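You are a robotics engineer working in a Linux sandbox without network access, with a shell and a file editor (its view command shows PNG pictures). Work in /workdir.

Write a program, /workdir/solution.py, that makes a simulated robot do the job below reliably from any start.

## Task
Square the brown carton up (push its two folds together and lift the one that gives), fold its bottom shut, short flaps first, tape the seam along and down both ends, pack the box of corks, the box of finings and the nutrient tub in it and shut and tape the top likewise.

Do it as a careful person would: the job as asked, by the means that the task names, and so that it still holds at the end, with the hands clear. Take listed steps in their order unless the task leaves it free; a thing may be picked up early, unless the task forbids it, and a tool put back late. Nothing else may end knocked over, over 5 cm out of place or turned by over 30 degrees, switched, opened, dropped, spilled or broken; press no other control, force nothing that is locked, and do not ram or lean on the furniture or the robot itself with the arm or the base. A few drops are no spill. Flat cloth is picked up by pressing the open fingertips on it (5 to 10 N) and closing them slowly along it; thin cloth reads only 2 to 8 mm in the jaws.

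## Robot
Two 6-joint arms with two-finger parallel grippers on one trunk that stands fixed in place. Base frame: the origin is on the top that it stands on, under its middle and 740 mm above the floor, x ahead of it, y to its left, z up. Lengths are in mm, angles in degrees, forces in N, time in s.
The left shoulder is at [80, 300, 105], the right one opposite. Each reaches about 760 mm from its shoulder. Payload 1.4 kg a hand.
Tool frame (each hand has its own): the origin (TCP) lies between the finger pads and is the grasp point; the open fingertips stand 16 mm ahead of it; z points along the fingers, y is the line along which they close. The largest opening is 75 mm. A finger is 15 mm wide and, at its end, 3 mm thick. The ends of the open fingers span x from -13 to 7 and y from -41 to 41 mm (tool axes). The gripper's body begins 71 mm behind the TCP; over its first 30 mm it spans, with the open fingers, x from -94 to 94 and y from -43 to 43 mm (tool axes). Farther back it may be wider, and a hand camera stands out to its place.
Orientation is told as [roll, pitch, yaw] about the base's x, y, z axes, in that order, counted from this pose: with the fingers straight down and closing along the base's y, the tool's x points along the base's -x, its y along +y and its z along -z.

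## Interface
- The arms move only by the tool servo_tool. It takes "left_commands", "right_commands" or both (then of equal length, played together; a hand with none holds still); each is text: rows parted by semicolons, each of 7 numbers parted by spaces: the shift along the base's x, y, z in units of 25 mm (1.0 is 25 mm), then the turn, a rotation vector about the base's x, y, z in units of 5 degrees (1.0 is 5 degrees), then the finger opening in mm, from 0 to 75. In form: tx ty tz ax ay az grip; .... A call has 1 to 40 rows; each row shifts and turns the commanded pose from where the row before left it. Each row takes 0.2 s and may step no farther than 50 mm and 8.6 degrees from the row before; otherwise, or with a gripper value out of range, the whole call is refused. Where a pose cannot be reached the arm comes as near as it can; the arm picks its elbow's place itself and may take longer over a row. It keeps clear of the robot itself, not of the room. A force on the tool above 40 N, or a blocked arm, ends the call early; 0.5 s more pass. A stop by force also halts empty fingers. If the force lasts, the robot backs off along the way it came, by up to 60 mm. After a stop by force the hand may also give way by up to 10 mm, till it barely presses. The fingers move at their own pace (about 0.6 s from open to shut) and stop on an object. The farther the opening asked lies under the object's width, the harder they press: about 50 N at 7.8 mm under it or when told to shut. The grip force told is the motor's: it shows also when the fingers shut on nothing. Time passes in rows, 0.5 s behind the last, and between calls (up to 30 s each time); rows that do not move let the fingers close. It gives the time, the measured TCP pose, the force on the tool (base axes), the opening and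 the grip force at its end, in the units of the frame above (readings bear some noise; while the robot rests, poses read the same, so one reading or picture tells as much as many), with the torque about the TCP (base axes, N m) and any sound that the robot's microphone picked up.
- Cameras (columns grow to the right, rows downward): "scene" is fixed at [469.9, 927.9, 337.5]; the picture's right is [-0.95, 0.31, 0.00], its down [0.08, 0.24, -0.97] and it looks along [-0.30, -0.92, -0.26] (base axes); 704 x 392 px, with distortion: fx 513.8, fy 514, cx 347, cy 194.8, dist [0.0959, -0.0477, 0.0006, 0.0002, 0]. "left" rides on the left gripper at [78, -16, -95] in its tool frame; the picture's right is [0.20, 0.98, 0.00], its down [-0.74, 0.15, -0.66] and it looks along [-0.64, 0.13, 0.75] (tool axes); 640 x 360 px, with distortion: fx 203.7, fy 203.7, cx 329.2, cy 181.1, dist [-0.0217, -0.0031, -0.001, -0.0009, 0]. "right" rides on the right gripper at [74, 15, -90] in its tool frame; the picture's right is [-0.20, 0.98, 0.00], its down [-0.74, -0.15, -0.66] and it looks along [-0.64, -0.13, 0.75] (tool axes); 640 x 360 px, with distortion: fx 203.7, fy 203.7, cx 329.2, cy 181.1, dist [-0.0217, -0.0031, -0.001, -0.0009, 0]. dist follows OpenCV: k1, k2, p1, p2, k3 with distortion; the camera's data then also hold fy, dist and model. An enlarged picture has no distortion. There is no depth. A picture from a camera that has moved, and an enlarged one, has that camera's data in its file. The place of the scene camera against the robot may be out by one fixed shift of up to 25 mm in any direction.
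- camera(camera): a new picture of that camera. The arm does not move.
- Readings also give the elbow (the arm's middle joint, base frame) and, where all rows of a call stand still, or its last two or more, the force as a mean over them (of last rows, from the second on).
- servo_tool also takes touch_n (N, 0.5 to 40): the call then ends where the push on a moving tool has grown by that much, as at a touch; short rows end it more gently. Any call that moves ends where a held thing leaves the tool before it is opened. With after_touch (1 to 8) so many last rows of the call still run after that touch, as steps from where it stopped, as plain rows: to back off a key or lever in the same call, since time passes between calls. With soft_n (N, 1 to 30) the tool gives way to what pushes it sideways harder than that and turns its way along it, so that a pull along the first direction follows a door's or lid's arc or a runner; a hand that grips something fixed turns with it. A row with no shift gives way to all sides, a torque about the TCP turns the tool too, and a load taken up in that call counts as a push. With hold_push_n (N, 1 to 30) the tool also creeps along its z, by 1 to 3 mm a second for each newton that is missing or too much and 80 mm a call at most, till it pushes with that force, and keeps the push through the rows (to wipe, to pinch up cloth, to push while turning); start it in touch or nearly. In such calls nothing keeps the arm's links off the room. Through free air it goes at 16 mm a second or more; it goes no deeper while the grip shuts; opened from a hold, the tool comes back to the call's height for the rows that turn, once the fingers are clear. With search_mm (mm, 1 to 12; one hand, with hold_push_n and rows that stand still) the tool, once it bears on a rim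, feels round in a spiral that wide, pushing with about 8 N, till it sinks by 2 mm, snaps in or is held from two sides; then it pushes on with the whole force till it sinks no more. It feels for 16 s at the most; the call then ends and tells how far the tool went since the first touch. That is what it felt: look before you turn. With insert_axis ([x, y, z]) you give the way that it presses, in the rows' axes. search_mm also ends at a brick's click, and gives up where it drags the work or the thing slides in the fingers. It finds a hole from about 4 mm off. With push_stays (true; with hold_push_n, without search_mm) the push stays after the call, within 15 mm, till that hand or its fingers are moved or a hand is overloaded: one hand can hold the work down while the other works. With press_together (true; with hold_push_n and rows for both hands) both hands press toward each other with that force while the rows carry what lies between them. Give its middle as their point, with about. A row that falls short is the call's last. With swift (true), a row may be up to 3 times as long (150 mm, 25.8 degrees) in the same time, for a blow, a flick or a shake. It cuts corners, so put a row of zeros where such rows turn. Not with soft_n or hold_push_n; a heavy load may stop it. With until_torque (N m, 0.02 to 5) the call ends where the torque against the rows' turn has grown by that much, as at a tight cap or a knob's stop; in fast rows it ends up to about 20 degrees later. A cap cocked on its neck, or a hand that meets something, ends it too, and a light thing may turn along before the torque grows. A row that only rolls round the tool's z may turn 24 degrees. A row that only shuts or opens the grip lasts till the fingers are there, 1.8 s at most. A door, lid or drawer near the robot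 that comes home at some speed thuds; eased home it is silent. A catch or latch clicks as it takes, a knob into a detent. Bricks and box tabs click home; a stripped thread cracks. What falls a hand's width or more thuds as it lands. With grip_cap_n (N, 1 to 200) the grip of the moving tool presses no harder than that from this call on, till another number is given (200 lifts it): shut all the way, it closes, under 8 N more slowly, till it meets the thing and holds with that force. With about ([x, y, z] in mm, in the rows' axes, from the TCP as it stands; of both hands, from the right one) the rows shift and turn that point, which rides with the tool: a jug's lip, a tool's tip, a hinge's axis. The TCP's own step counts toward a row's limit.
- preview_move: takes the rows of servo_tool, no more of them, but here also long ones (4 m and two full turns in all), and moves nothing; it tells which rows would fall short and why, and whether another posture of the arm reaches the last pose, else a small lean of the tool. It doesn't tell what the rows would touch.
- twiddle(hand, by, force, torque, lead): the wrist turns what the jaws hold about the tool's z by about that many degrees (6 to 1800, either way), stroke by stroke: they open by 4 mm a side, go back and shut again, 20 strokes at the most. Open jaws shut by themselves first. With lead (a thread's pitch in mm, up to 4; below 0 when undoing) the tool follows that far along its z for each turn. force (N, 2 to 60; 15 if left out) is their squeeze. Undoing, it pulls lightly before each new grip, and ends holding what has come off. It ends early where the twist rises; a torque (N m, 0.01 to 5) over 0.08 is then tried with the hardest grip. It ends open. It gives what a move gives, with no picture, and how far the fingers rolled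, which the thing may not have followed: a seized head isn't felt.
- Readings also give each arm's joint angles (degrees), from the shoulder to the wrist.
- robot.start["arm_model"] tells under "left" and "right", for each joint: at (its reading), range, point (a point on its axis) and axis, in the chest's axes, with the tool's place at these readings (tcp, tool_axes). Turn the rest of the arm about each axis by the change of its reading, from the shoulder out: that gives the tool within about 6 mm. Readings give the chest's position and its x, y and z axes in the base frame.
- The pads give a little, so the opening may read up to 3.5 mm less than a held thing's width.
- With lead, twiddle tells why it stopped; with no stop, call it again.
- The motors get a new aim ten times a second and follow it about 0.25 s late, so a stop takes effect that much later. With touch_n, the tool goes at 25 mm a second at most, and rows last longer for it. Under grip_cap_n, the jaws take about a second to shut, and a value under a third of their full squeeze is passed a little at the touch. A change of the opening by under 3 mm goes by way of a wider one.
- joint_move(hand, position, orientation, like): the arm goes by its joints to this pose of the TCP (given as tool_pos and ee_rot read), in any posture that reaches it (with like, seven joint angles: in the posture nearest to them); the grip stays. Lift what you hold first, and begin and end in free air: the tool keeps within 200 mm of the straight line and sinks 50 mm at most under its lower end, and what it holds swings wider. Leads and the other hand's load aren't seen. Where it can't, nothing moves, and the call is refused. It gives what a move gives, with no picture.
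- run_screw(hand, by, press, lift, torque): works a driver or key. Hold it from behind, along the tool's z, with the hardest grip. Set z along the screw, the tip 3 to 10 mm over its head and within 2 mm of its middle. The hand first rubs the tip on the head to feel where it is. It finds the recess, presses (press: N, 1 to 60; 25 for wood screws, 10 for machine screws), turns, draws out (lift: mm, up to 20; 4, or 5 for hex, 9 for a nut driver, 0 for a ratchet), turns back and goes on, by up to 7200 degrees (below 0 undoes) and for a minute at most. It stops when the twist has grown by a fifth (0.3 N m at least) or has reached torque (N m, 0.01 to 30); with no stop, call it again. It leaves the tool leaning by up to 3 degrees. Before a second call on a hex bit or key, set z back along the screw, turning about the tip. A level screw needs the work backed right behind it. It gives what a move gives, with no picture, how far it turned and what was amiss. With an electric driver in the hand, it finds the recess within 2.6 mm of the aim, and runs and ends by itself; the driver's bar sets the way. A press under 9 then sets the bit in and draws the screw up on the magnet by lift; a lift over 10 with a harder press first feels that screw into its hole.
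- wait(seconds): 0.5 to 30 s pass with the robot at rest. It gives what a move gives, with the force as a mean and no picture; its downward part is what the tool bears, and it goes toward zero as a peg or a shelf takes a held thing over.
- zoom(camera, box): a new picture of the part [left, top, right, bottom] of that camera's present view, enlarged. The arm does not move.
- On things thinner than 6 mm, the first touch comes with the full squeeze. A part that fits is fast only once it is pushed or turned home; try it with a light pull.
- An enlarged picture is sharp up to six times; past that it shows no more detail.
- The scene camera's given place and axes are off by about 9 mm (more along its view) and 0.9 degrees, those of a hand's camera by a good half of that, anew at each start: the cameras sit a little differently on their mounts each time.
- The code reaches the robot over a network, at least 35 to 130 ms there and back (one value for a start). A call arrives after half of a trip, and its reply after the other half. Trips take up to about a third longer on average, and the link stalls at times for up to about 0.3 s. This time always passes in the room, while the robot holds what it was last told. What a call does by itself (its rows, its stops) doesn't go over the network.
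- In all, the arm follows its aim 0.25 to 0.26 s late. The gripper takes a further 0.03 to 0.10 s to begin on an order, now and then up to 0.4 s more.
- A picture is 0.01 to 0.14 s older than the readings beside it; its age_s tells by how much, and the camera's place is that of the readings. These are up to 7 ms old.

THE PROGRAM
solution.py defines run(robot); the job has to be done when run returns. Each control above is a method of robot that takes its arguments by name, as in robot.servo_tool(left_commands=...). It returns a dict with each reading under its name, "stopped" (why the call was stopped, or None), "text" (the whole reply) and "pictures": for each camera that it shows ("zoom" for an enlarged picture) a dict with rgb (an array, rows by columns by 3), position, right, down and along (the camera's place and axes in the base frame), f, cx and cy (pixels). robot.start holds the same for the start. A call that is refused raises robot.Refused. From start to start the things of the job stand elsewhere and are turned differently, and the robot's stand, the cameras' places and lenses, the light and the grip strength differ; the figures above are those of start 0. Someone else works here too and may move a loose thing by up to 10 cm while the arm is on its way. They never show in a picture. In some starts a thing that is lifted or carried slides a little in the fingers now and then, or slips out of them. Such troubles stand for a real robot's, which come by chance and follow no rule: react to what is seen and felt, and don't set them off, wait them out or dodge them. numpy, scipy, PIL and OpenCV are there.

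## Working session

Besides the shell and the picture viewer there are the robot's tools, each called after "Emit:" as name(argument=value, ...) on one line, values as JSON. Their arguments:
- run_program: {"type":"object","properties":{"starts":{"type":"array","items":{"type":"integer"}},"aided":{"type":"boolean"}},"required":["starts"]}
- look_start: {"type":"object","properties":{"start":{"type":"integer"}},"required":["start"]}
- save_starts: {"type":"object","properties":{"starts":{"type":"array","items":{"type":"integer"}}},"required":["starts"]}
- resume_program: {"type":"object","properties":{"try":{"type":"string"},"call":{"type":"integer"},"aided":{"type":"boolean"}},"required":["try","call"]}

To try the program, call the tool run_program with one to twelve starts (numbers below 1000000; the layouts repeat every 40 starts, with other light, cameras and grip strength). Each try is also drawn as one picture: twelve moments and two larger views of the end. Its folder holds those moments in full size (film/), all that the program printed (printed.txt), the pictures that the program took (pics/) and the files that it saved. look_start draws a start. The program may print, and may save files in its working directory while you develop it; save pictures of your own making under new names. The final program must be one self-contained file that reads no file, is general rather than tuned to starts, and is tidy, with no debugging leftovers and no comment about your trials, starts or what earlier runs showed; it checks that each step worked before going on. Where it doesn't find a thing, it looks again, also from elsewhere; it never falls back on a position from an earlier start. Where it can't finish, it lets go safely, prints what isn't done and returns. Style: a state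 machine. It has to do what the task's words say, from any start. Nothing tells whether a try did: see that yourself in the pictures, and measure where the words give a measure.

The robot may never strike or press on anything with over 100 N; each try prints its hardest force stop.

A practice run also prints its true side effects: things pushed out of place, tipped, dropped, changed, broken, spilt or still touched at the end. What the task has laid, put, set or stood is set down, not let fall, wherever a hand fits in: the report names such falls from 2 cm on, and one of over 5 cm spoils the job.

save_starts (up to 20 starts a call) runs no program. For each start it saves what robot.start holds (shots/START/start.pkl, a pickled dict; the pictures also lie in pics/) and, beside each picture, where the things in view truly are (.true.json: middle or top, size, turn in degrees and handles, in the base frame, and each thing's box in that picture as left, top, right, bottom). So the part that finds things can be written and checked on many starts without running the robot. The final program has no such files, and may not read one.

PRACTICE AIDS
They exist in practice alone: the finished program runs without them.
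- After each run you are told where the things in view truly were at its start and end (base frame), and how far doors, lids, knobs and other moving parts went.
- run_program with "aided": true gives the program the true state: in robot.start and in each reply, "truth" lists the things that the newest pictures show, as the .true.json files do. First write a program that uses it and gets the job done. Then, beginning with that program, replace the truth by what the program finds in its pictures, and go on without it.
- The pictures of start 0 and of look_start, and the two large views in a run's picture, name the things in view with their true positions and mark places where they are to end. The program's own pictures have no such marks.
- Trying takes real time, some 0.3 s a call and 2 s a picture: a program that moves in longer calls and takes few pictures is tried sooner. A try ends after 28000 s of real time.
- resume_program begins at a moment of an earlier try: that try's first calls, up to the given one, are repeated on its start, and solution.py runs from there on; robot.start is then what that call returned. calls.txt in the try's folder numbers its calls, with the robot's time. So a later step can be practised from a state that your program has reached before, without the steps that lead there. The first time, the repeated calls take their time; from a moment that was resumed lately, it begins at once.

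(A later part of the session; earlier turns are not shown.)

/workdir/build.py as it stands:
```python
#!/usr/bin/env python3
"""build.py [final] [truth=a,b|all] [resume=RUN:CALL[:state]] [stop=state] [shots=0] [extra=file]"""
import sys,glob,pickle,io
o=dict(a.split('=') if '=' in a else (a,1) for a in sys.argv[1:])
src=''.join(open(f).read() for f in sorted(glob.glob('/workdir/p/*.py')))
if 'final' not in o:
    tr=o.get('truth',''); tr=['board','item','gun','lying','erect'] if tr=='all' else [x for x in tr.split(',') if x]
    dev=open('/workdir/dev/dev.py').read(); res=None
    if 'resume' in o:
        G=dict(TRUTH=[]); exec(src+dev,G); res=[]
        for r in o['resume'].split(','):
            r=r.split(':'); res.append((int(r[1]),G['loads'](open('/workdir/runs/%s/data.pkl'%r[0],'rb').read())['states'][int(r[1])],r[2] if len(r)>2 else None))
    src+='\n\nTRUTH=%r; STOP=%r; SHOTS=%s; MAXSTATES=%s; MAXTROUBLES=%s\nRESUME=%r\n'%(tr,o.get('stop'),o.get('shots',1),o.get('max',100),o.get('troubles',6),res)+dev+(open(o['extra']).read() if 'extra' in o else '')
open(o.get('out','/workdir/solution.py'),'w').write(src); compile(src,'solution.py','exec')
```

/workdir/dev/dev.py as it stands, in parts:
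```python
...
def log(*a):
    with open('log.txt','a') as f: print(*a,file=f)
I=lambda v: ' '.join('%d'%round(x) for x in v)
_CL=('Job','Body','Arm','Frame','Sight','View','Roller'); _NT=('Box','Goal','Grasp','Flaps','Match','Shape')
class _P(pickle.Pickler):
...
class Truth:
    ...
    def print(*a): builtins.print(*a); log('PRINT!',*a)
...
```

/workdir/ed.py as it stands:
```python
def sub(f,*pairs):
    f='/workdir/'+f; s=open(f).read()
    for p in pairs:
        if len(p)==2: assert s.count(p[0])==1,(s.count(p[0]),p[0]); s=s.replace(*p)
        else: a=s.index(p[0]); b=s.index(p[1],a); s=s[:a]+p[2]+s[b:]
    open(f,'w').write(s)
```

```bash
cd /workdir && cat p/4_sight.py
```

```text
# --------------------------------------------------------------------------------------------
# Finding things: the edges of their shapes are fitted to those in the pictures
# --------------------------------------------------------------------------------------------

LENGTH, WIDTH, HEIGHT, FLAP = 220, 150, 101, 75
STILTS_RIM, UPRIGHT_RIM, FLOOR = 189, 114.8, 19.5
BOARD = vec(860, 330, BOARD_TOP)
GUN_HEIGHT = BOARD_TOP + 29
CORKS, FININGS, TUB = 'box of corks', 'box of finings', 'nutrient tub'
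CARTON, GUN = 'carton', 'tape gun'
GUN_GRASP, GUN_ROLLER = vec(-42, -17, -9), vec(142.5, -48.5, 0)     # in the gun's frame
ITEMS = {CORKS: vec(92, 48, 50), FININGS: vec(75, 36, 55), TUB: vec(50, 50, 64)}

# How much a pixel has of a thing's telling colour, from its red over green and green over blue.
COLOURS = {CORKS: lambda a, b: (.5 * b - a - .08) / .1,
           FININGS: lambda a, b: np.minimum(a - .5 * b - .2, b) / .15,
           TUB: lambda a, b: np.minimum(a, -b - .05) / .15,
           GUN: lambda a, b: np.minimum(a - b - .3, b + .1) / .2}

Flaps = namedtuple('Flaps', 'right far left near')
OPEN, SHORTS_IN = Flaps(0, 0, 0, 0), Flaps(0, 90, 0, 90)
AJAR, SHUT = Flaps(54, 90, 54, 90), Flaps(90, 90, 90, 90)
FLAT = 2


class Shape(namedtuple('Shape', 'points tangents solids')):
    """Points along a thing's edges, the edges' directions there, and boxes that may hide them."""

    def __add__(self, other):
        return Shape(np.r_[self.points, other.points], np.r_[self.tangents, other.tangents],
                     self.solids + other.solids)

    def placed(self, origin, R):
        return Shape(origin + self.points @ R.T, self.tangents @ R.T,
                     [solid.placed(origin, R) for solid in self.solids])

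    def seen_in(self, views):
        """Pairs of a view and the numbers of the points that it shows."""
        for view in views:
            seen = np.flatnonzero(view.shows(self.points))
            for solid in self.solids:
                seen = seen[~solid.hides(self.points[seen], view.eye)]
            if len(seen) > 9:
                yield view, seen


def box_shape(box, spacing, axes=(0, 1, 2)):
    points, tangents = [], []
    for axis in axes:
        count = round(box.size[axis] / spacing)
        grid = vec(*itertools.product((np.arange(count) + .5) / count - .5, (-.5, .5), (-.5, .5)))
        points.append(np.roll(grid, axis, 1) * box.size)
        tangents.append(np.tile(box.R[:, axis], (len(grid), 1)))
    return Shape(box.centre + np.vstack(points) @ box.R.T, np.vstack(tangents), [box])


def drum_shape(centre, circles):
    """An upright cylinder with circles of (radius, height) on it."""
    angles = np.arange(0, 360, 10)
    out = np.c_[cos(angles), sin(angles), 0 * angles]
    radii, heights = vec(*circles).T
    core = vec(1.35 * radii.max(), 1.35 * radii.max(), 2 * heights.max())
    return Shape(np.vstack([centre + radius * out + height * UP for radius, height in circles]),
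                 np.tile(np.cross(UP, out), (len(circles), 1)),
                 [Box(centre, core, rot_z(angle)) for angle in (0, 30, 60)])


class Carton(namedtuple('Carton', 'frame opening flaps')):
    """The carton's place, the angle between its walls, and the angles of its upper flaps.

    While it stands, its frame lies in the middle of its rim, with x along the seam. While it
    lies, the frame is that of the wall underneath, with x toward the bottom flaps.
    """

    @property
    def lies(self):
        return self.frame.origin[2] <= BOARD_TOP

    @property
    def upright(self):
        return self.frame.origin[2] == UPRIGHT_RIM

    def at(self, x, y, yaw):
        return self._replace(frame=Frame((x, y, self.frame.origin[2]), yaw))

    def room(self):
        if self.lies:
            shift, height = WIDTH * cos(self.opening), WIDTH * sin(self.opening) + 10
            return Box(self.frame(0, shift / 2, height / 2), vec(252, 228 + abs(shift), height), self.frame.R)
        top = self.frame.origin[2] + min(FLAP, 8 + FLAP * cos(min(self.flaps.left, self.flaps.right)))
        return Box(vec(*self.frame.origin[:2], top / 2), vec(228, 158, top), self.frame.R)

    def shape(self):
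        long, short = vec(LENGTH, 0, 0), WIDTH * vec(cos(self.opening), sin(self.opening), 0)
        plates = []
        for k, (side, beside) in enumerate(((long, -short), (short, long), (-long, short), (-short, -long))):
            along, length, height = unit(side), (LENGTH, WIDTH)[k % 2], HEIGHT - 7 * (k % 2)
            out = vec(along[1], -along[0], 0)
            middle = beside / 2 + 2 * out
            plates.append(box_shape(Box(middle, vec(length, 4, height), np.c_[along, out, UP]), 16, (0, 2)))
            for way, angle in ((UP, self.flaps[k]), (-UP, 90 * self.upright)):
                reach, face = way * cos(angle) - out * sin(angle), out * cos(angle) + way * sin(angle)
                flap = Box(middle + (height * way + FLAP * reach) / 2, vec(length - 3, 4, FLAP),
                           np.c_[along, face, reach])
                # The sides of a short flap always run along other edges, so they tell nothing.
                plates.append(box_shape(flap, 16, (0,) if k % 2 and not self.lies else (0, 2)))
        shape = sum(plates[1:], plates[0])
        on_side = np.roll(np.eye(3), 1, 0)
        placing = (on_side @ short / 2 + 4 * UP, on_side) if self.lies else (-HEIGHT / 2 * UP, np.eye(3))
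        return shape.placed(*placing).placed(self.frame.origin, self.frame.R)


SHAPES = {CORKS: box_shape(Box(ZERO, ITEMS[CORKS], np.eye(3)), 7),
          FININGS: box_shape(Box(ZERO, ITEMS[FININGS], np.eye(3)), 7),
          TUB: drum_shape(ZERO, ((25, 32), (25, 21), (23.5, -32))),
          GUN: drum_shape(vec(37, 8, 0), ((37, 24), (54.5, 24), (54.5, -24)))
          + box_shape(Box(vec(-88, -17, 0), vec(130, 21, 22), np.eye(3)), 7)}

Match = namedtuple('Match', 'score pose')


def trace(view, points, tangents):
    """Pixels of edge points, and the directions across the edges there."""
    pixels = view.project(points)
    return pixels, unit(view.project(points + tangents) - pixels + 1e-9)[..., ::-1] * (1, -1)


def agreement(edges, pixels, normals):
    """From 1 where the picture has an edge that runs as expected, to -1 where one crosses it."""
    values, x, y = sample(edges, pixels), normals[..., 0], normals[..., 1]
    return values[..., 0] * (x * x - y * y) + values[..., 1] * 2 * x * y


def agreements(shape, views, slack=0):
    """The agreement of each point in sight, at its best within some pixels across its edge."""
    values = [np.zeros(10)]
    for view, seen in shape.seen_in(views):
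        pixels, normals = trace(view, shape.points[seen], shape.tangents[seen])
        beside = pixels + np.arange(-slack, slack + 1)[:, None, None] * normals
        values.append(agreement(view.edges, beside, normals).max(0))
    return np.concatenate(values)


def sweep(shape, views, shifts, step):
    """A rough score for each of many shifts of a shape, which lie a step apart."""
    middle, total = shape.placed(shifts.mean(0), np.eye(3)), np.zeros(len(shifts))
    for view in views:
        seen = np.flatnonzero(~np.any([solid.hides(middle.points, view.eye) for solid in middle.solids], 0))
        seen = np.random.default_rng(0).permutation(seen)[:max(40, 400 // len(views))]
        blur = round(.4 * step * view.focal[0] / norm(middle.points.mean(0) - view.eye))
        pixels, normals = trace(view, shifts[:, None] + shape.points[seen], shape.tangents[seen])
        total += agreement(view.soft_edges(blur), pixels, normals).sum(1) / (len(seen) + 1)
    return total


def grid(centre, reach, step):
    """Level places round a centre, as far as a reach along x and y."""
    x, y = (step * np.arange(-(r // step), r // step + 1) for r in np.broadcast_to(reach, 2))
    return centre + vec(*itertools.product(x, y, (0,)))


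def fit(shape_at, views, pose, doubt, reaches=(24, 12, 6, 6)):
    """Shifts the numbers of a pose till the shape's edges lie on those of the pictures."""
    first = pose = vec(*pose)
    doubt, across = vec(*doubt), np.linspace(-1, 1, 17)
    for reach in reaches:
        shape = shape_at(pose)
        nudged = np.array([shape_at(pose + nudge).points for nudge in np.eye(len(pose)) * .1])
        strengths, slopes = [np.zeros((0, len(across)))], [np.zeros((0, len(pose)))]
        for view, seen in shape.seen_in(views):
            pixels, normals = trace(view, shape.points[seen], shape.tangents[seen])
            span = max(3, reach * view.scale(shape.points[seen]))
            beside = pixels[:, None] + span * across[:, None] * normals[:, None]
            strengths.append(agreement(view.soft_edges(int(span / 8)), beside, normals[:, None]))
            slopes.append(((view.project(nudged[:, seen]) - pixels) * normals).sum(-1).T / (.1 * span))
        strength, slope = np.maximum(np.vstack(strengths), 0)**2, np.vstack(slopes)
        change = np.zeros(len(pose))
        for width in np.geomspace(.5, .2, 12):
            pull = strength * np.exp(-.5 * ((across - (slope @ change)[:, None]) / width)**2)
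            pull = pull / (pull.sum(1, keepdims=True) + .15) / width**2 / 20
            change = np.linalg.solve(slope.T * pull.sum(1) @ slope + np.diag(doubt**-2),
                                     slope.T @ (pull @ across) - (pose - first) / doubt**2)
        pose = pose + change
    return Match(agreements(shape_at(pose), views).mean(), pose)


def best(matches):
    return max(matches, key=lambda match: match.score, default=Match(0, None))


def sure(match, least, name):
    if match.score < least:
        raise Trouble(f'the {name} is not to be seen')
    return match.pose


def fit_level(shape, views, frame, reach):
    """Fits the (x, y, yaw) of a shape that only slides and turns."""
    return fit(lambda pose: shape.placed(vec(*pose[:2], frame.origin[2]), rot_z(pose[2])), views,
               (*frame.origin[:2], frame.yaw), (.8 * reach, .8 * reach, 5), (reach, .55 * reach, 6, 5))


def search(shape, views, places, step, yaws, count):
    """The best (x, y, yaw) of a level shape: a few unlike ones of many are fitted closely."""
    scores = np.ravel([sweep(shape.placed(ZERO, rot_z(yaw)), views, places, step) for yaw in yaws])
    poses, matches = vec(*[(x, y, yaw) for yaw in yaws for x, y, _ in places]), []
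    for _ in range(count):
        start = poses[scores.argmax()]
        scores[norm((poses - start) * (1, 1, 3), axis=1) < 40] = -np.inf
        matches.append(fit_level(shape, views, Frame((*start[:2], places[0, 2]), start[2]), 1.6 * step))
    return best(matches)


def clearest(views, points, count):
    """The views that show most of some points, and from nearest."""
    merits = [view.shows(points).mean() / norm(points.mean(0) - view.eye) for view in views]
    return [views[i] for i in np.argsort(merits)[::-1][:count] if merits[i] > 0]


def colour_votes(name, views, points):
    """For each point, how much of a thing's colour the views show round it."""
    total, count = np.zeros(len(points)), np.full(len(points), .5 + len(views) / 12)
    for view in views:
        colour = np.clip(COLOURS[name](view.tones[..., 1], view.tones[..., 2]), 0, 1) * view.clear
        seen = view.shows(points)
        total += seen * np.sqrt(sample(blurred(colour, 4), view.project(points)))
        count += seen
    return total / count


def find_board(views):
    places = grid(vec(320, 120, BOARD_TOP / 2), (80, 230), 12)
    match = search(box_shape(Box(ZERO, BOARD, np.eye(3)), 20, (0, 1)), views[::2], places, 12, range(80, 101, 2), 14)
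    x, y, yaw = sure(match, .2, 'packing board')
    return Box(vec(x, y, BOARD_TOP / 2), BOARD, rot_z(yaw))


def fit_item(views, name, box, doubt):
    match = fit(lambda pose: SHAPES[name].placed(pose[:3], rot(pose[3:]) @ box.R),
                views, (*box.centre, 0, 0, 0), doubt, (12, 8, 6, 5))
    return Match(match.score, Box(match.pose[:3], box.size, rot(match.pose[3:]) @ box.R))


def find_item(views, name, floors):
    """Tries every way for a thing to rest wherever its colour shows."""
    shape, size = SHAPES[name], ITEMS[name]
    points = np.vstack([grid(vec(310, -130, z), (260, 330), 10) for z in (30, 45, 60)])
    votes, matches = colour_votes(name, views, points), []
    while votes.max() > .08 and len(matches) < 15 and best(matches).score < .4:
        spot = points[votes.argmax()]
        votes[norm(points - spot, axis=1) < 60] = 0
        near = clearest(views, grid(spot, 40, 20), 10)
        places, options = grid(spot * (1, 1, 0), 36, 6), []
        for floor in floors:
            places[floor.distance(places + UP) < 0, 2] = floor.size[2]
        for rest in (np.eye(3), rot_x(90), rot_y(90))[:2 if name == TUB else 3]:
            for yaw in range(0, 180 if name != TUB else 1 if rest[2, 2] > .5 else 360, 12):
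                R, height = rot_z(yaw) @ rest, abs(rest[2]) @ size / 2 * UP
                scores = sweep(shape.placed(height, R), near, places, 6)
                options.append(Match(scores.max(), Box(places[scores.argmax()] + height, size, R)))
        for _, box in sorted(options, key=lambda option: -option.score)[:5]:
            matches.append(fit_item(near, name, box, (10, 10, 5, 6, 6, 10)))
    return sure(best(matches), .3, name)


def find_gun(views):
    points = grid(vec(320, 420, GUN_HEIGHT + 24), (220, 290), 10)
    spot = points[sum(colour_votes(GUN, views, points + shift) for shift in grid(ZERO, 20, 20)[::2]).argmax()]
    near = clearest(views, grid(spot, 120, 40), 10)
    x, y, yaw = sure(search(SHAPES[GUN], near, grid(spot - 24 * UP, 56, 8), 8, range(0, 360, 8), 4), .3, GUN)
    return Frame((x, y, GUN_HEIGHT), yaw)


def fit_held_gun(views, arm):
    """Origin and axes of the held tape gun in the tool frame."""
    def placing(slip):
        R = rot_y(slip[2]) @ tool(180, 90).T
        return vec(slip[0], 0, slip[1]) - R @ GUN_GRASP, R

    match = best(fit(lambda slip: SHAPES[GUN].placed(*placing(slip)).placed(*arm.pose(views[0].q)),
                     views, (slid, 0, 0), (10, 3, 1.5), (16, 8, 4, 2, 2)) for slid in (-15, 0, 15, 30))
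    return placing(sure(match, .12, GUN))


def find_flat(views):
    places = grid(vec(320, 170, BOARD_TOP), (130, 230), 14)
    shape = Carton(Frame((0, -WIDTH / 2, 0), 0), FLAT, OPEN).shape()
    match = search(shape, clearest(views, places, 14), places, 14, range(-180, 180, 5), 8)
    x, y, yaw = sure(match, .25, CARTON)
    return Carton(Frame(Frame((x, y, BOARD_TOP), yaw)(0, -WIDTH / 2, 0), yaw), FLAT, OPEN)


def search_carton(views, guess, reach, turn, count):
    shape = guess.at(0, 0, 0).shape()
    places, yaws = grid(guess.frame.origin * (1, 1, 0), reach, 14), np.arange(-turn, turn + 1, 5)
    match = search(shape, views, places, 14, guess.frame.yaw + yaws, count)
    return Match(match.score, guess.at(*match.pose))


def flap_evidence(views, carton, flap):
    """The carton's edges should show, and none should on the face of the flap."""
    shape = carton.shape()
    plate = shape.solids[3 * Flaps._fields.index(flap) + 1]
    spread = np.linspace(-.4, .4, 14)
    face = plate.centre + vec(*itertools.product(spread, (-.5, .5), spread)) * plate.size @ plate.R.T
    clutter = sum((norm(sample(view.edges, view.project(face[seen])), axis=1)**2 - .08).sum()
                  for view, seen in shape._replace(points=face).seen_in(views))
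    return (agreements(shape, views, 1) - .08).sum() - .5 * clutter


def find_carton(views, frames):
    """The carton near one of some frames, with the angles that its walls and upper flaps have."""
    matches = []
    for frame in frames:
        if frame.origin[2] == BOARD_TOP:
            matches += [search_carton(views, Carton(frame, opening, OPEN), 126, 40, 2)
                        for opening in (FLAT, 20, 40, 55, 70, 87)]
        else:
            matches += [search_carton(views, Carton(frame, 90, flaps), 126, 60, 3)
                        for flaps in (OPEN, SHORTS_IN, AJAR, SHUT)]
    rough = best(matches).pose
    for flap in () if rough.lies else 2 * ('left', 'right', 'far', 'near'):
        options = [rough._replace(flaps=rough.flaps._replace(**{flap: angle})) for angle in range(105, -1, -3)]
        rough = max(options, key=partial(flap_evidence, views, flap=flap))

    def carton_at(pose):
        return Carton(rough.at(*pose[:3]).frame, pose[3], Flaps(*pose[4:]))

    start = *rough.frame.origin[:2], rough.frame.yaw, rough.opening, *rough.flaps
    doubt = (10, 10, 5, rough.opening / 5, .1, .1, .1, .1) if rough.lies else (10, 10, 5, 3, 5, 5, 5, 5)
    return carton_at(sure(fit(lambda pose: carton_at(pose).shape(), views, start, doubt, (14, 8, 6, 6)), .24, CARTON))


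def carton_stays(views, carton):
    """Whether close pictures, which show only a part of the carton, fit the place that it had."""
    x, y, _ = carton.frame.origin
    here = fit_level(carton.at(0, 0, 0).shape(), views, Frame((x, y, 0), carton.frame.yaw), 10)
    found = best([Match(here.score + .08, carton.at(*here.pose)), search_carton(views, carton, 112, 15, 4)])
    return here.score > .12 and found.pose.frame.near(carton.frame, 12, 5)


def contents(views, frame):
    """The things whose colours show in pictures from right above the open carton."""
    points = frame.origin + grid(vec(0, 0, -50), (90, 60), 10) @ frame.R.T
    return [name for name in ITEMS if colour_votes(name, views, points).max() > .2]


def bare_spots(views, frame):
    """How many spots of the seam and of both ends are no deeper in colour than the card beside them."""
    spots = [(vec(x, 0, 3), UP) for x in range(-100, 101, 20)] + [
        (vec(end * (LENGTH / 2 + 4), 0, -depth), vec(end, 0, 0)) for end in (-1, 1) for depth in (10, 28, 46)]
    strips, bare = ((-52, -45, -38), (-12, 7, 12), (38, 45, 52)), 0
    for spot, out in spots:
        points = vec(*[[frame(*spot + shift * out[::-1] + (0, y, 0)) for y in strip for shift in (-4, 0, 4)]
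                       for strip in strips])
        depths = [np.median(sample(view.tones, view.project(points)) @ (0, 1, 1), 1) @ (-.5, 1, -.5)
                  for view in views if unit(frame.local(view.eye) - spot) @ out > .15 and view.shows(points).all()]
        bare += not depths or np.mean(depths) < .2
    return bare
```

```bash
cd /workdir && cat p/3_cameras.py; cat lib.py ed.py
```

```text
# --------------------------------------------------------------------------------------------
# The hand cameras, and the calibration of the arms from their pictures
# --------------------------------------------------------------------------------------------

OPEN_TIPS = vec((5, -38.5, 13.8), (5, 38.5, 13.8))


def blurred(image, width):
    return cv2.GaussianBlur(image, (0, 0), width) if width > .5 else image


def sample(image, pixels):
    """The values of an image at an array of pixels; zero outside of it."""
    count = pixels.size // 2
    rows = np.zeros((count // 512 + 1, 512, 2), np.float32)
    rows.reshape(-1, 2)[:count] = np.clip(pixels.reshape(-1, 2), -9, 9999)
    values = cv2.remap(image, rows, None, cv2.INTER_LINEAR)
    return values.reshape(-1, *image.shape[2:])[:count].reshape(pixels.shape[:-1] + image.shape[2:])


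class View:
    """A picture of a hand camera, with the place that it was taken from."""

    def __init__(self, picture, arm, other):
        self.rgb = np.ascontiguousarray(picture['rgb'], np.uint8)
        self.focal = vec(picture['f'], picture.get('fy', picture['f']))
        self.middle = vec(picture['cx'], picture['cy'])
        self.distortion = vec(*picture.get('dist', np.zeros(5)))
        self.hand, self.q, self.opening = arm.name, arm.measured, arm.width
        self.other_arm = other.balls(other.measured)
        self.place(arm)

    def place(self, arm):
        """Works out where the camera was, and which pixels show the robot itself."""
        self.eye, self.R = arm.camera_pose(self.q)
        place, axes = arm.mount()
        robot = np.zeros(self.rgb.shape[:2], np.uint8)
        jaw, slide = self.opening / 2, 45 + .375 * self.opening
        finger = vec(*[(x, jaw + y, z) for x, thick, z in (
            (7, 3, 15), (-7, 3, 15), (7, 24, -36), (-55, 24, -33), (7, 24, -52), (-55, 24, -52))
            for y in (0, thick)])
        palm = Box(vec(-55, 0, -64), vec(76, 2 * slide, 28), np.eye(3)).points(4)
        for part in (finger, finger * (1, -1, 1), palm):
            outline = self.lens((part - place) @ axes).astype(np.int32)
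            cv2.fillConvexPoly(robot, cv2.convexHull(outline), 1)
        centres, radii = self.other_arm
        around = unit(Box(ZERO, vec(1, 1, 1), np.eye(3)).points(4))
        for centre, radius in zip(centres[0], radii):
            ball = (centre + radius * around - self.eye) @ self.R
            if unit(ball)[:, 2].min() > .3:
                cv2.fillConvexPoly(robot, cv2.convexHull(self.lens(ball).astype(np.int32)), 1)
        self.clear = cv2.dilate(robot, np.ones((9, 9), np.uint8)) == 0

    def lens(self, points):
        """Pixels of points in the camera's own frame."""
        depth = np.maximum(points[..., 2], 1e-3)
        x, y = points[..., 0] / depth, points[..., 1] / depth
        k1, k2, p1, p2, k3 = self.distortion
        r = np.minimum(x * x + y * y, 4)
        scale = 1 + r * (k1 + r * (k2 + r * k3)) + np.clip(2 * p1 * y + 2 * p2 * x, -.1, .1)
        return np.stack([x * scale + p2 * r, y * scale + p1 * r], -1) * self.focal + self.middle

    def project(self, points):
        return self.lens((points - self.eye) @ self.R)

    def rays(self, pixels):
        """Directions of pixels in the camera's own frame."""
        K = vec((self.focal[0], 0, self.middle[0]), (0, self.focal[1], self.middle[1]), (0, 0, 1))
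        flat = cv2.undistortPointsIter(np.array(pixels, float).reshape(-1, 1, 2), K, self.distortion,
                                       None, None, (cv2.TERM_CRITERIA_COUNT, 20, 0)).reshape(-1, 2)
        return unit(np.c_[flat, np.ones(len(flat))])

    def shows(self, points):
        """Which points lie in the picture and are not covered by the robot."""
        ahead = unit(points - self.eye) @ self.R[:, 2] > .45
        return ahead & (sample(self.clear.astype(np.uint8), self.project(points)) > 0)

    def scale(self, points):
        """Pixels per mm at some points."""
        return self.focal[0] / np.median((points - self.eye) @ self.R[:, 2])

    @cached_property
    def tones(self):
        """Logarithms of brightness, of red over green and of green over blue."""
        red, green, blue = cv2.split(np.log(blurred(self.rgb.astype(np.float32), .7) + 6))
        return cv2.merge([(red + green + blue) / 3, red - green, green - blue])

    @cached_property
    def edges(self):
        """How clear an edge each pixel is, as a vector at twice the angle of its gradient."""
        gx, gy = (cv2.Sobel(self.tones, cv2.CV_32F, *order, scale=1 / 8) for order in ((1, 0), (0, 1)))
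        xx, yy, xy = (gx * gx).sum(2), (gy * gy).sum(2), (gx * gy).sum(2)
        weight = self.clear / (.5 * (xx + yy) + blurred(xx + yy, 2) + .025**2)
        return cv2.merge([(xx - yy) * weight, 2 * xy * weight])

    @lru_cache(64)
    def soft_edges(self, blur):
        return blurred(self.edges, blur) * max(1, blur)**.5


def tip_pixels(arm, view, errors):
    place, axes = arm.mount(errors)
    return view.lens((OPEN_TIPS - place) @ axes)


def find_tips(arm, views):
    """Pixels of the two open fingertips: the top of what stays dark in all pictures."""
    steady = np.percentile([view.rgb[..., 0] for view in views], 75, axis=0).astype(np.float32)
    tips = []
    for u, v in tip_pixels(arm, views[0], np.zeros(ERRORS)).astype(int):
        patch = cv2.resize(steady[v - 35:v + 40, u - 40:u + 40], None, fx=4, fy=4,
                           interpolation=cv2.INTER_CUBIC)
        dark = patch < np.percentile(patch, (3, 60)).mean()
        _, labels, stats, _ = cv2.connectedComponentsWithStats(dark.astype(np.uint8))
        rows, columns = np.nonzero(labels == 1 + stats[1:, cv2.CC_STAT_AREA].argmax())
        top = vec(columns[rows < rows.min() + 8].mean(), rows.min())
        tips.append((u - 40, v - 35) + (top + .5) / 4 - .5)
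    return np.array(tips)


def off_plane(u, v, baseline):
    """By how much, in radians, two rays fail to lie in one plane with their baseline."""
    return (np.cross(u, v) * baseline).sum(1) / np.sqrt(
        (np.cross(baseline, u)**2).sum(1) + (np.cross(baseline, v)**2).sum(1))


def match_features(views):
    """Rows of (view, other view, ray in the one, ray in the other) for spots seen in both."""
    sift = cv2.SIFT_create(1500, contrastThreshold=.015, enable_precise_upscale=True)
    features, matches = {}, []
    for i, view in enumerate(views):
        mask = cv2.erode(view.clear.astype(np.uint8), np.ones((21, 21), np.uint8))
        spots, looks = sift.detectAndCompute(cv2.cvtColor(view.rgb, cv2.COLOR_RGB2GRAY), mask)
        if len(spots) > 2:
            features[i] = view.rays([s.pt for s in spots]), np.sqrt(looks / looks.sum(1, keepdims=True))
    for i, j in itertools.combinations(features, 2):
        unlike = np.sqrt(np.maximum(0, 2 - 2 * features[i][1] @ features[j][1].T))
        nearest = unlike.argmin(1)
        best, second = np.partition(unlike, 1, axis=1)[:, :2].T
        sure = (best < np.minimum(.4, .75 * second)) & (unlike.argmin(0)[nearest] == np.arange(len(best)))
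        here, there = features[i][0][sure], features[j][0][nearest[sure]]
        u, v, baseline = here @ views[i].R.T, there @ views[j].R.T, unit(views[j].eye - views[i].eye)
        likely = (np.abs(off_plane(u, v, baseline)) < .2) & (u @ baseline > v @ baseline - .15)
        matches.append(np.c_[np.full((len(u), 2), (i, j)), here, there][likely])
    return np.vstack(matches)


def calibrate(arms, views):
    """Fits the errors of both arms' models so that all pictures agree. Tells if they do."""
    spread = np.r_[.5, .4, .5, 3, 3, 4, 4, 4, 4, .4, .4, .3, 30, 30, 30,
                   1e-4, .02, .05, .1, .15, 1e-4, 1e-4, .03, .03, .05, .08, 1e-4]
    owner = np.array([int(view.hand == arms[1].name) for view in views])
    own_views = [[view for view in views if view.hand == arm.name] for arm in arms]
    tips = [find_tips(arm, seen) for arm, seen in zip(arms, own_views)]
    matches = match_features(views)
    first, second = matches[:, :2].astype(int).T
    nudges = np.eye(ERRORS) * 1e-3

    def prior(k, errors):
        """The errors are small, the tips are where they are seen, and at home the TCP reads true."""
        arm = arms[k]
        home = vec(-8 * arm.side, 22, -10, 78, 0, 0)
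        return np.r_[errors / spread, 2 * (tip_pixels(arm, own_views[k][0], errors) - tips[k]).ravel(),
                     (arm.pose(home, errors)[0] - arm.chain(home)[0] - (2, 0, -1)) / (3, 3, 1.5)]

    errors = np.zeros((2, ERRORS))
    for tolerance in (.06, .03, .015, .008, .004, .003, .002, .002):
        poses = [arms[k].camera_pose(view.q, errors[k]) for k, view in zip(owner, views)]
        eyes, axes = map(np.array, zip(*poses))
        pose_slope = np.zeros((len(views), 6, 2, ERRORS))
        for (i, k), (n, nudge) in itertools.product(enumerate(owner), enumerate(nudges)):
            p, R = arms[k].camera_pose(views[i].q, errors[k] + nudge)
            pose_slope[i, :, k, n] = np.r_[p - eyes[i], np.radians(turn_of(R @ axes[i].T))] / 1e-3
        u = np.einsum('nij,nj->ni', axes[first], matches[:, 2:5])
        v = np.einsum('nij,nj->ni', axes[second], matches[:, 5:8])
        baseline = eyes[second] - eyes[first]
        miss = off_plane(u, v, baseline)
        slope = np.zeros((len(miss), len(views), 6))
        rows = np.arange(len(miss))
        for n, d in enumerate(np.eye(3) * 1e-5):
            slope[rows, second, n] = (off_plane(u, v, baseline + d) - miss) / 1e-5
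            slope[rows, first, n] = -slope[rows, second, n]
            slope[rows, first, n + 3] = (off_plane(u + np.cross(d, u), v, baseline) - miss) / 1e-5
            slope[rows, second, n + 3] = (off_plane(u, v + np.cross(d, v), baseline) - miss) / 1e-5
        slope = slope.reshape(len(miss), -1) @ pose_slope.reshape(-1, 2 * ERRORS)
        stiffness, pull = np.zeros((2, ERRORS, 2, ERRORS)), np.zeros((2, ERRORS))
        for k in (0, 1):
            doubt = prior(k, errors[k])
            J = np.array([prior(k, errors[k] + nudge) - doubt for nudge in nudges]) / 1e-3
            stiffness[k, :, k], pull[k] = J @ J.T, J @ doubt
        change = np.zeros(2 * ERRORS)
        for _ in range(5):
            weight = (min(2.5 * tolerance, .02) * (1 + ((miss + slope @ change) / tolerance)**2))**-2
            change = -np.linalg.solve(slope.T * weight @ slope + stiffness.reshape(2 * ERRORS, -1),
                                      slope.T @ (weight * miss) + pull.ravel())
        errors = errors + change.reshape(2, ERRORS)
    for arm, fitted, seen in zip(arms, errors, own_views):
        arm.errors = fitted
        arm.p, arm.R = arm.pose(arm.q)
        for view in seen:
            view.place(arm)
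    agreeing = np.bincount(owner[first] + owner[second], np.abs(miss) < .004, 3)
    return agreeing.min() > 100


import pickle,time,glob,sys,os
exec(compile(''.join(open(f).read() for f in sorted(glob.glob('/workdir/p/*.py'))),'all','exec')); TRUTH=[]; exec(open('/workdir/dev/dev.py').read())
class R0: start=pickle.load(open('/workdir/shots/11/start.pkl','rb'))
B=Body(R0)
def load(run):
    d=loads(open('/workdir/runs/%s/data.pkl'%run,'rb').read()); A={a.name:a for a in d['arms']}
    for v in d['views']: v.rgb=cv2.imdecode(v.rgb,1); v.place(A[v.hand])
    return d
def show(ims,cols=2,scale=1,out='/workdir/pics/a.png'):
    ims=[cv2.resize(np.clip(i if i.ndim==3 else np.dstack([i]*3),0,255).astype(np.uint8),None,fx=scale,fy=scale,interpolation=cv2.INTER_AREA if scale<1 else cv2.INTER_CUBIC) for i in ims]
    h=max(i.shape[0] for i in ims); w=max(i.shape[1] for i in ims); W=np.zeros((h*-(-len(ims)//cols),w*cols,3),np.uint8)
    for k,i in enumerate(ims): W[k//cols*h:,k%cols*w:][:i.shape[0],:i.shape[1]]=i
    cv2.imwrite(out,W[...,::-1])
def rect(v,o,ex,ey,w,h,s=2):
    a,b=np.meshgrid(np.arange(-w/2,w/2,1/s),np.arange(-h/2,h/2,1/s)); P=o+a[...,None]*ex+b[...,None]*ey
    uv=v.project(P).astype(np.float32); return cv2.remap(v.rgb,uv[...,0],uv[...,1],cv2.INTER_CUBIC)
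def groups(d):
    G=[]
    for v in d['views']:
        if G and G[-1][-1].state==v.state and v.n-G[-1][-1].n<=(7 if v.state[:5] in ("check","surve") else 3): G[-1].append(v)
        else: G.append([v])
    return G
def true_frame(vs,yaw=10):
    p,R,a,c=truth_pose(merged(vs)); return Frame((*c[:2],189 if c[2]>100 else 114.8),yaw+wrap(bearing(R[:,1])-yaw,180))
log=lambda *a:0
def runs(*pat): return sorted(os.path.basename(os.path.dirname(f)) for p in pat for f in glob.glob('/workdir/runs/%s*/data.pkl'%p))
def crop(v,c,size=70,px=100,im=None):
    d=unit(c-v.eye); ex=unit(np.cross(d,UP)); w=copy.copy(v); w.rgb=v.rgb if im is None else im
    return rect(w,c,ex,np.cross(d,ex),2*size,2*size,px/2/size)[:px,:px]
def seen(v,c,m=12):
    u,w=v.project(c).astype(int); return m<u<640-m and m<w<360-m and v.clear[w,u] and (c-v.eye)@v.R[:,2]>0
def draw(shape,views):
    o=[]
    for v in views:
        im=v.rgb.copy()
        for _,sn in shape.seen_in([v]):
            for u in v.project(shape.points[sn]): cv2.circle(im,tuple(int(round(x)) for x in u),1,(0,255,255),-1)
        o.append(im)
    return o
def sub(f,*pairs):
    f='/workdir/'+f; s=open(f).read()
    for p in pairs:
        if len(p)==2: assert s.count(p[0])==1,(s.count(p[0]),p[0]); s=s.replace(*p)
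        else: a=s.index(p[0]); b=s.index(p[1],a); s=s[:a]+p[2]+s[b:]
    open(f,'w').write(s)
```

```bash
cd /workdir && export OMP_NUM_THREADS=1 && python3 - <<'E'
from ed import sub
sub('dev/dev.py',("with open('log.txt','a') as f: print(*a,file=f)","with open('log.txt','a') as f: f.write(' '.join(map(str,a))+'\\n')"),("_NT=('Box','Goal','Grasp','Flaps','Match','Shape')","_NT=('Box','Goal','Grasp','Flaps','Match','Shape','Carton')"))
E
./build.py && time python3 dry.py 4
```

```text
The job is done.
4 calls 362 check_gun pick:1399    OWN!r 21; pick:1402    OWN!r 21; set_aside:1448    OWN!r 18; set_aside:1449    OWN!r 18; square_up:1577    OWN!l 19; tape_seam:1804    NEAR!0; tape_seam:1804    NEAR!0; inspect:1244    OWN!l 21; pick:1399    OWN!r 9; pick:1402    OWN!r 9; pick:1410    OWN!r 14; inspect:1244    OWN!l -9; tape_seam:1804    NEAR!0; tape_seam:1804    NEAR!0; tape_seam:1804    NEAR!4
real	0m29.963s
user	0m27.502s
sys	0m0.450s
```

```bash
cd /workdir && cut -c1-170 /tmp/dry4/log.txt | grep -n "==\|!" | head -80; cat ev1.py | head -40
```

```text
1:== 0 survey t=0 real 0
35:== 33 make_room t=0 real 0
38:  36 pick:1399 R(193 -212 45) e(0 0 0) r(0 0 0) w70.0 |    OWN!r 21
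39:  37 pick:1402 R(193 -212 45) e(0 0 0) r(0 0 0) w48.0 |    OWN!r 21
42:  40 set_aside:1448 R(212 -322 31) e(0 0 0) r(0 0 0) w48.0 |    OWN!r 18
43:  41 set_aside:1449 R(212 -322 31) e(0 0 0) r(0 0 0) w64.0 |    OWN!r 18
45:== 42 make_room t=0 real 0
55:== 51 make_room t=0 real 0
65:== 60 make_room t=0 real 1
66:== 61 check_carton t=0 real 1
71:== 65 drag t=0 real 2
78:== 72 check_carton t=0 real 2
83:== 76 square_up t=0 real 3
85:  79 square_up:1577 L(238 229 65) e(0 0 0) r(0 0 0) w60.0 |    OWN!l 19
98:== 93 check_carton t=0 real 4
103:== 97 stand_up t=0 real 5
112:== 106 check_carton t=0 real 5
117:== 111 fold_bottom_shorts t=0 real 8
122:== 117 check_carton t=0 real 8
127:== 122 slide_carton t=0 real 10
135:== 130 check_carton t=0 real 10
140:== 135 fold_longs t=0 real 14
141:== 135 fold_bottom_longs t=0 real 14
147:== 141 hold_shut t=0 real 14
150:== 144 check_shut t=0 real 14
153:== 146 take_gun t=0 real 15
160:== 152 tape_near_end t=0 real 16
175:== 166 tape_seam t=0 real 16
185:  176 tape_seam:1804 L(322 51 201) e(0 0 0) r(0 0 0) w22.0 F(0 0 -8) f(1 0 0) |    NEAR!0
186:  177 tape_seam:1804 L(347 55 201) e(0 0 0) r(0 0 0) w22.0 F(0 0 -8) f(1 0 0) |    NEAR!0
192:== 182 tape_far_end t=0 real 16
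208:== 198 return_gun t=0 real 16
215:== 205 check_tape t=0 real 16
220:== 210 turn_over t=0 real 17
228:== 218 check_carton t=0 real 18
229:  219 inspect:1244 L(236 170 246) e(0 0 0) r(0 0 0) w75.0 |    OWN!l 21
233:== 222 pack t=0 real 19
245:== 233 pack t=0 real 20
249:  237 pick:1399 R(235 -322 31) e(0 0 0) r(0 0 0) w70.0 |    OWN!r 9
250:  238 pick:1402 R(235 -322 31) e(0 0 0) r(0 0 0) w48.0 |    OWN!r 9
251:  239 pick:1410 R(235 -322 116) e(0 0 0) r(0 0 0) w48.0 |    OWN!r 14
257:== 244 pack t=0 real 20
269:== 256 check_carton t=0 real 21
274:== 260 fold_top_shorts t=0 real 22
288:== 273 bend_far_flap t=0 real 23
293:== 278 fold_longs t=0 real 24
294:== 279 fold_top_longs t=0 real 24
300:== 286 hold_shut t=0 real 24
303:== 289 check_shut t=0 real 24
304:  290 inspect:1244 L(210 165 255) e(0 0 0) r(0 0 0) w75.0 |    OWN!l -9
306:== 291 take_gun t=0 real 25
313:== 297 tape_near_end t=0 real 26
328:== 311 tape_seam t=0 real 26
338:  321 tape_seam:1804 L(315 44 127) e(0 0 0) r(0 0 0) w22.0 F(0 0 -8) f(1 0 0) |    NEAR!0
339:  322 tape_seam:1804 L(340 48 127) e(0 0 0) r(0 0 0) w22.0 F(0 0 -8) f(1 0 0) |    NEAR!0
340:  323 tape_seam:1804 L(364 52 127) e(0 0 0) r(0 0 0) w22.0 F(0 0 -8) f(1 0 0) |    NEAR!4
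345:== 327 tape_far_end t=0 real 26
361:== 343 return_gun t=0 real 26
368:== 350 check_tape t=0 real 27
373:== 355 check_gun t=0 real 28
381:PRINT! The job is done.
exec(open('/workdir/lib.py').read()); cv2.setNumThreads(1)
W=sys.argv[1].split(',')
def sure(m,l,n): D.m=m; return m.pose
def one(r):
    V=[v for v in load(r)['views'] if v.state=='survey']; T=merged(V); o=[r[9:].ljust(4)]; board=Truth().board(V); t=time.time()
    def rep(k,e,a):
        nonlocal t; o.append('%s(%s|%.1f) %.2f %ds'%(k,I(e),a,D.m.score,time.time()-t)); t=time.time()
    if 'b' in W: b=find_board(V); rep('B',(b.centre-board.centre)[:2],turn_of(b.R@board.R.T)[2])
    if 'i' in W:
        for n in ITEMS:
            b=find_item(n,V,board); g=Truth().item(n,V); rep(n.split()[-1][0],b.centre-g.centre,(wrap(bearing(b.R[:,0])-T[n]['yaw'],180) if n!=TUB else 0)); o.append('t%d'%(np.degrees(np.arccos(abs(b.R[2,2])))-T[n]['tilt']))
    if 'g' in W: b=find_gun(V); g=Truth().gun(V); rep('G',b.origin-g.origin,wrap(b.yaw-g.yaw))
    if 'f' in W: b=find_flat(V); g=Truth().lying(V)[0]; rep('F',(b.origin-g.origin)[:2],wrap(b.yaw-g.yaw))
    return ' '.join(o)
from multiprocessing import Pool
for x in Pool(2).imap(one,runs(*sys.argv[2:])): print(x,flush=True)
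```

```bash
cd /workdir && export OMP_NUM_THREADS=1 && (seq 0 39 | xargs -P2 -I{} python3 dry.py {} 1 > /tmp/dry.txt 2>&1 &) ; sleep 1; echo ok
```

```text
ok
```

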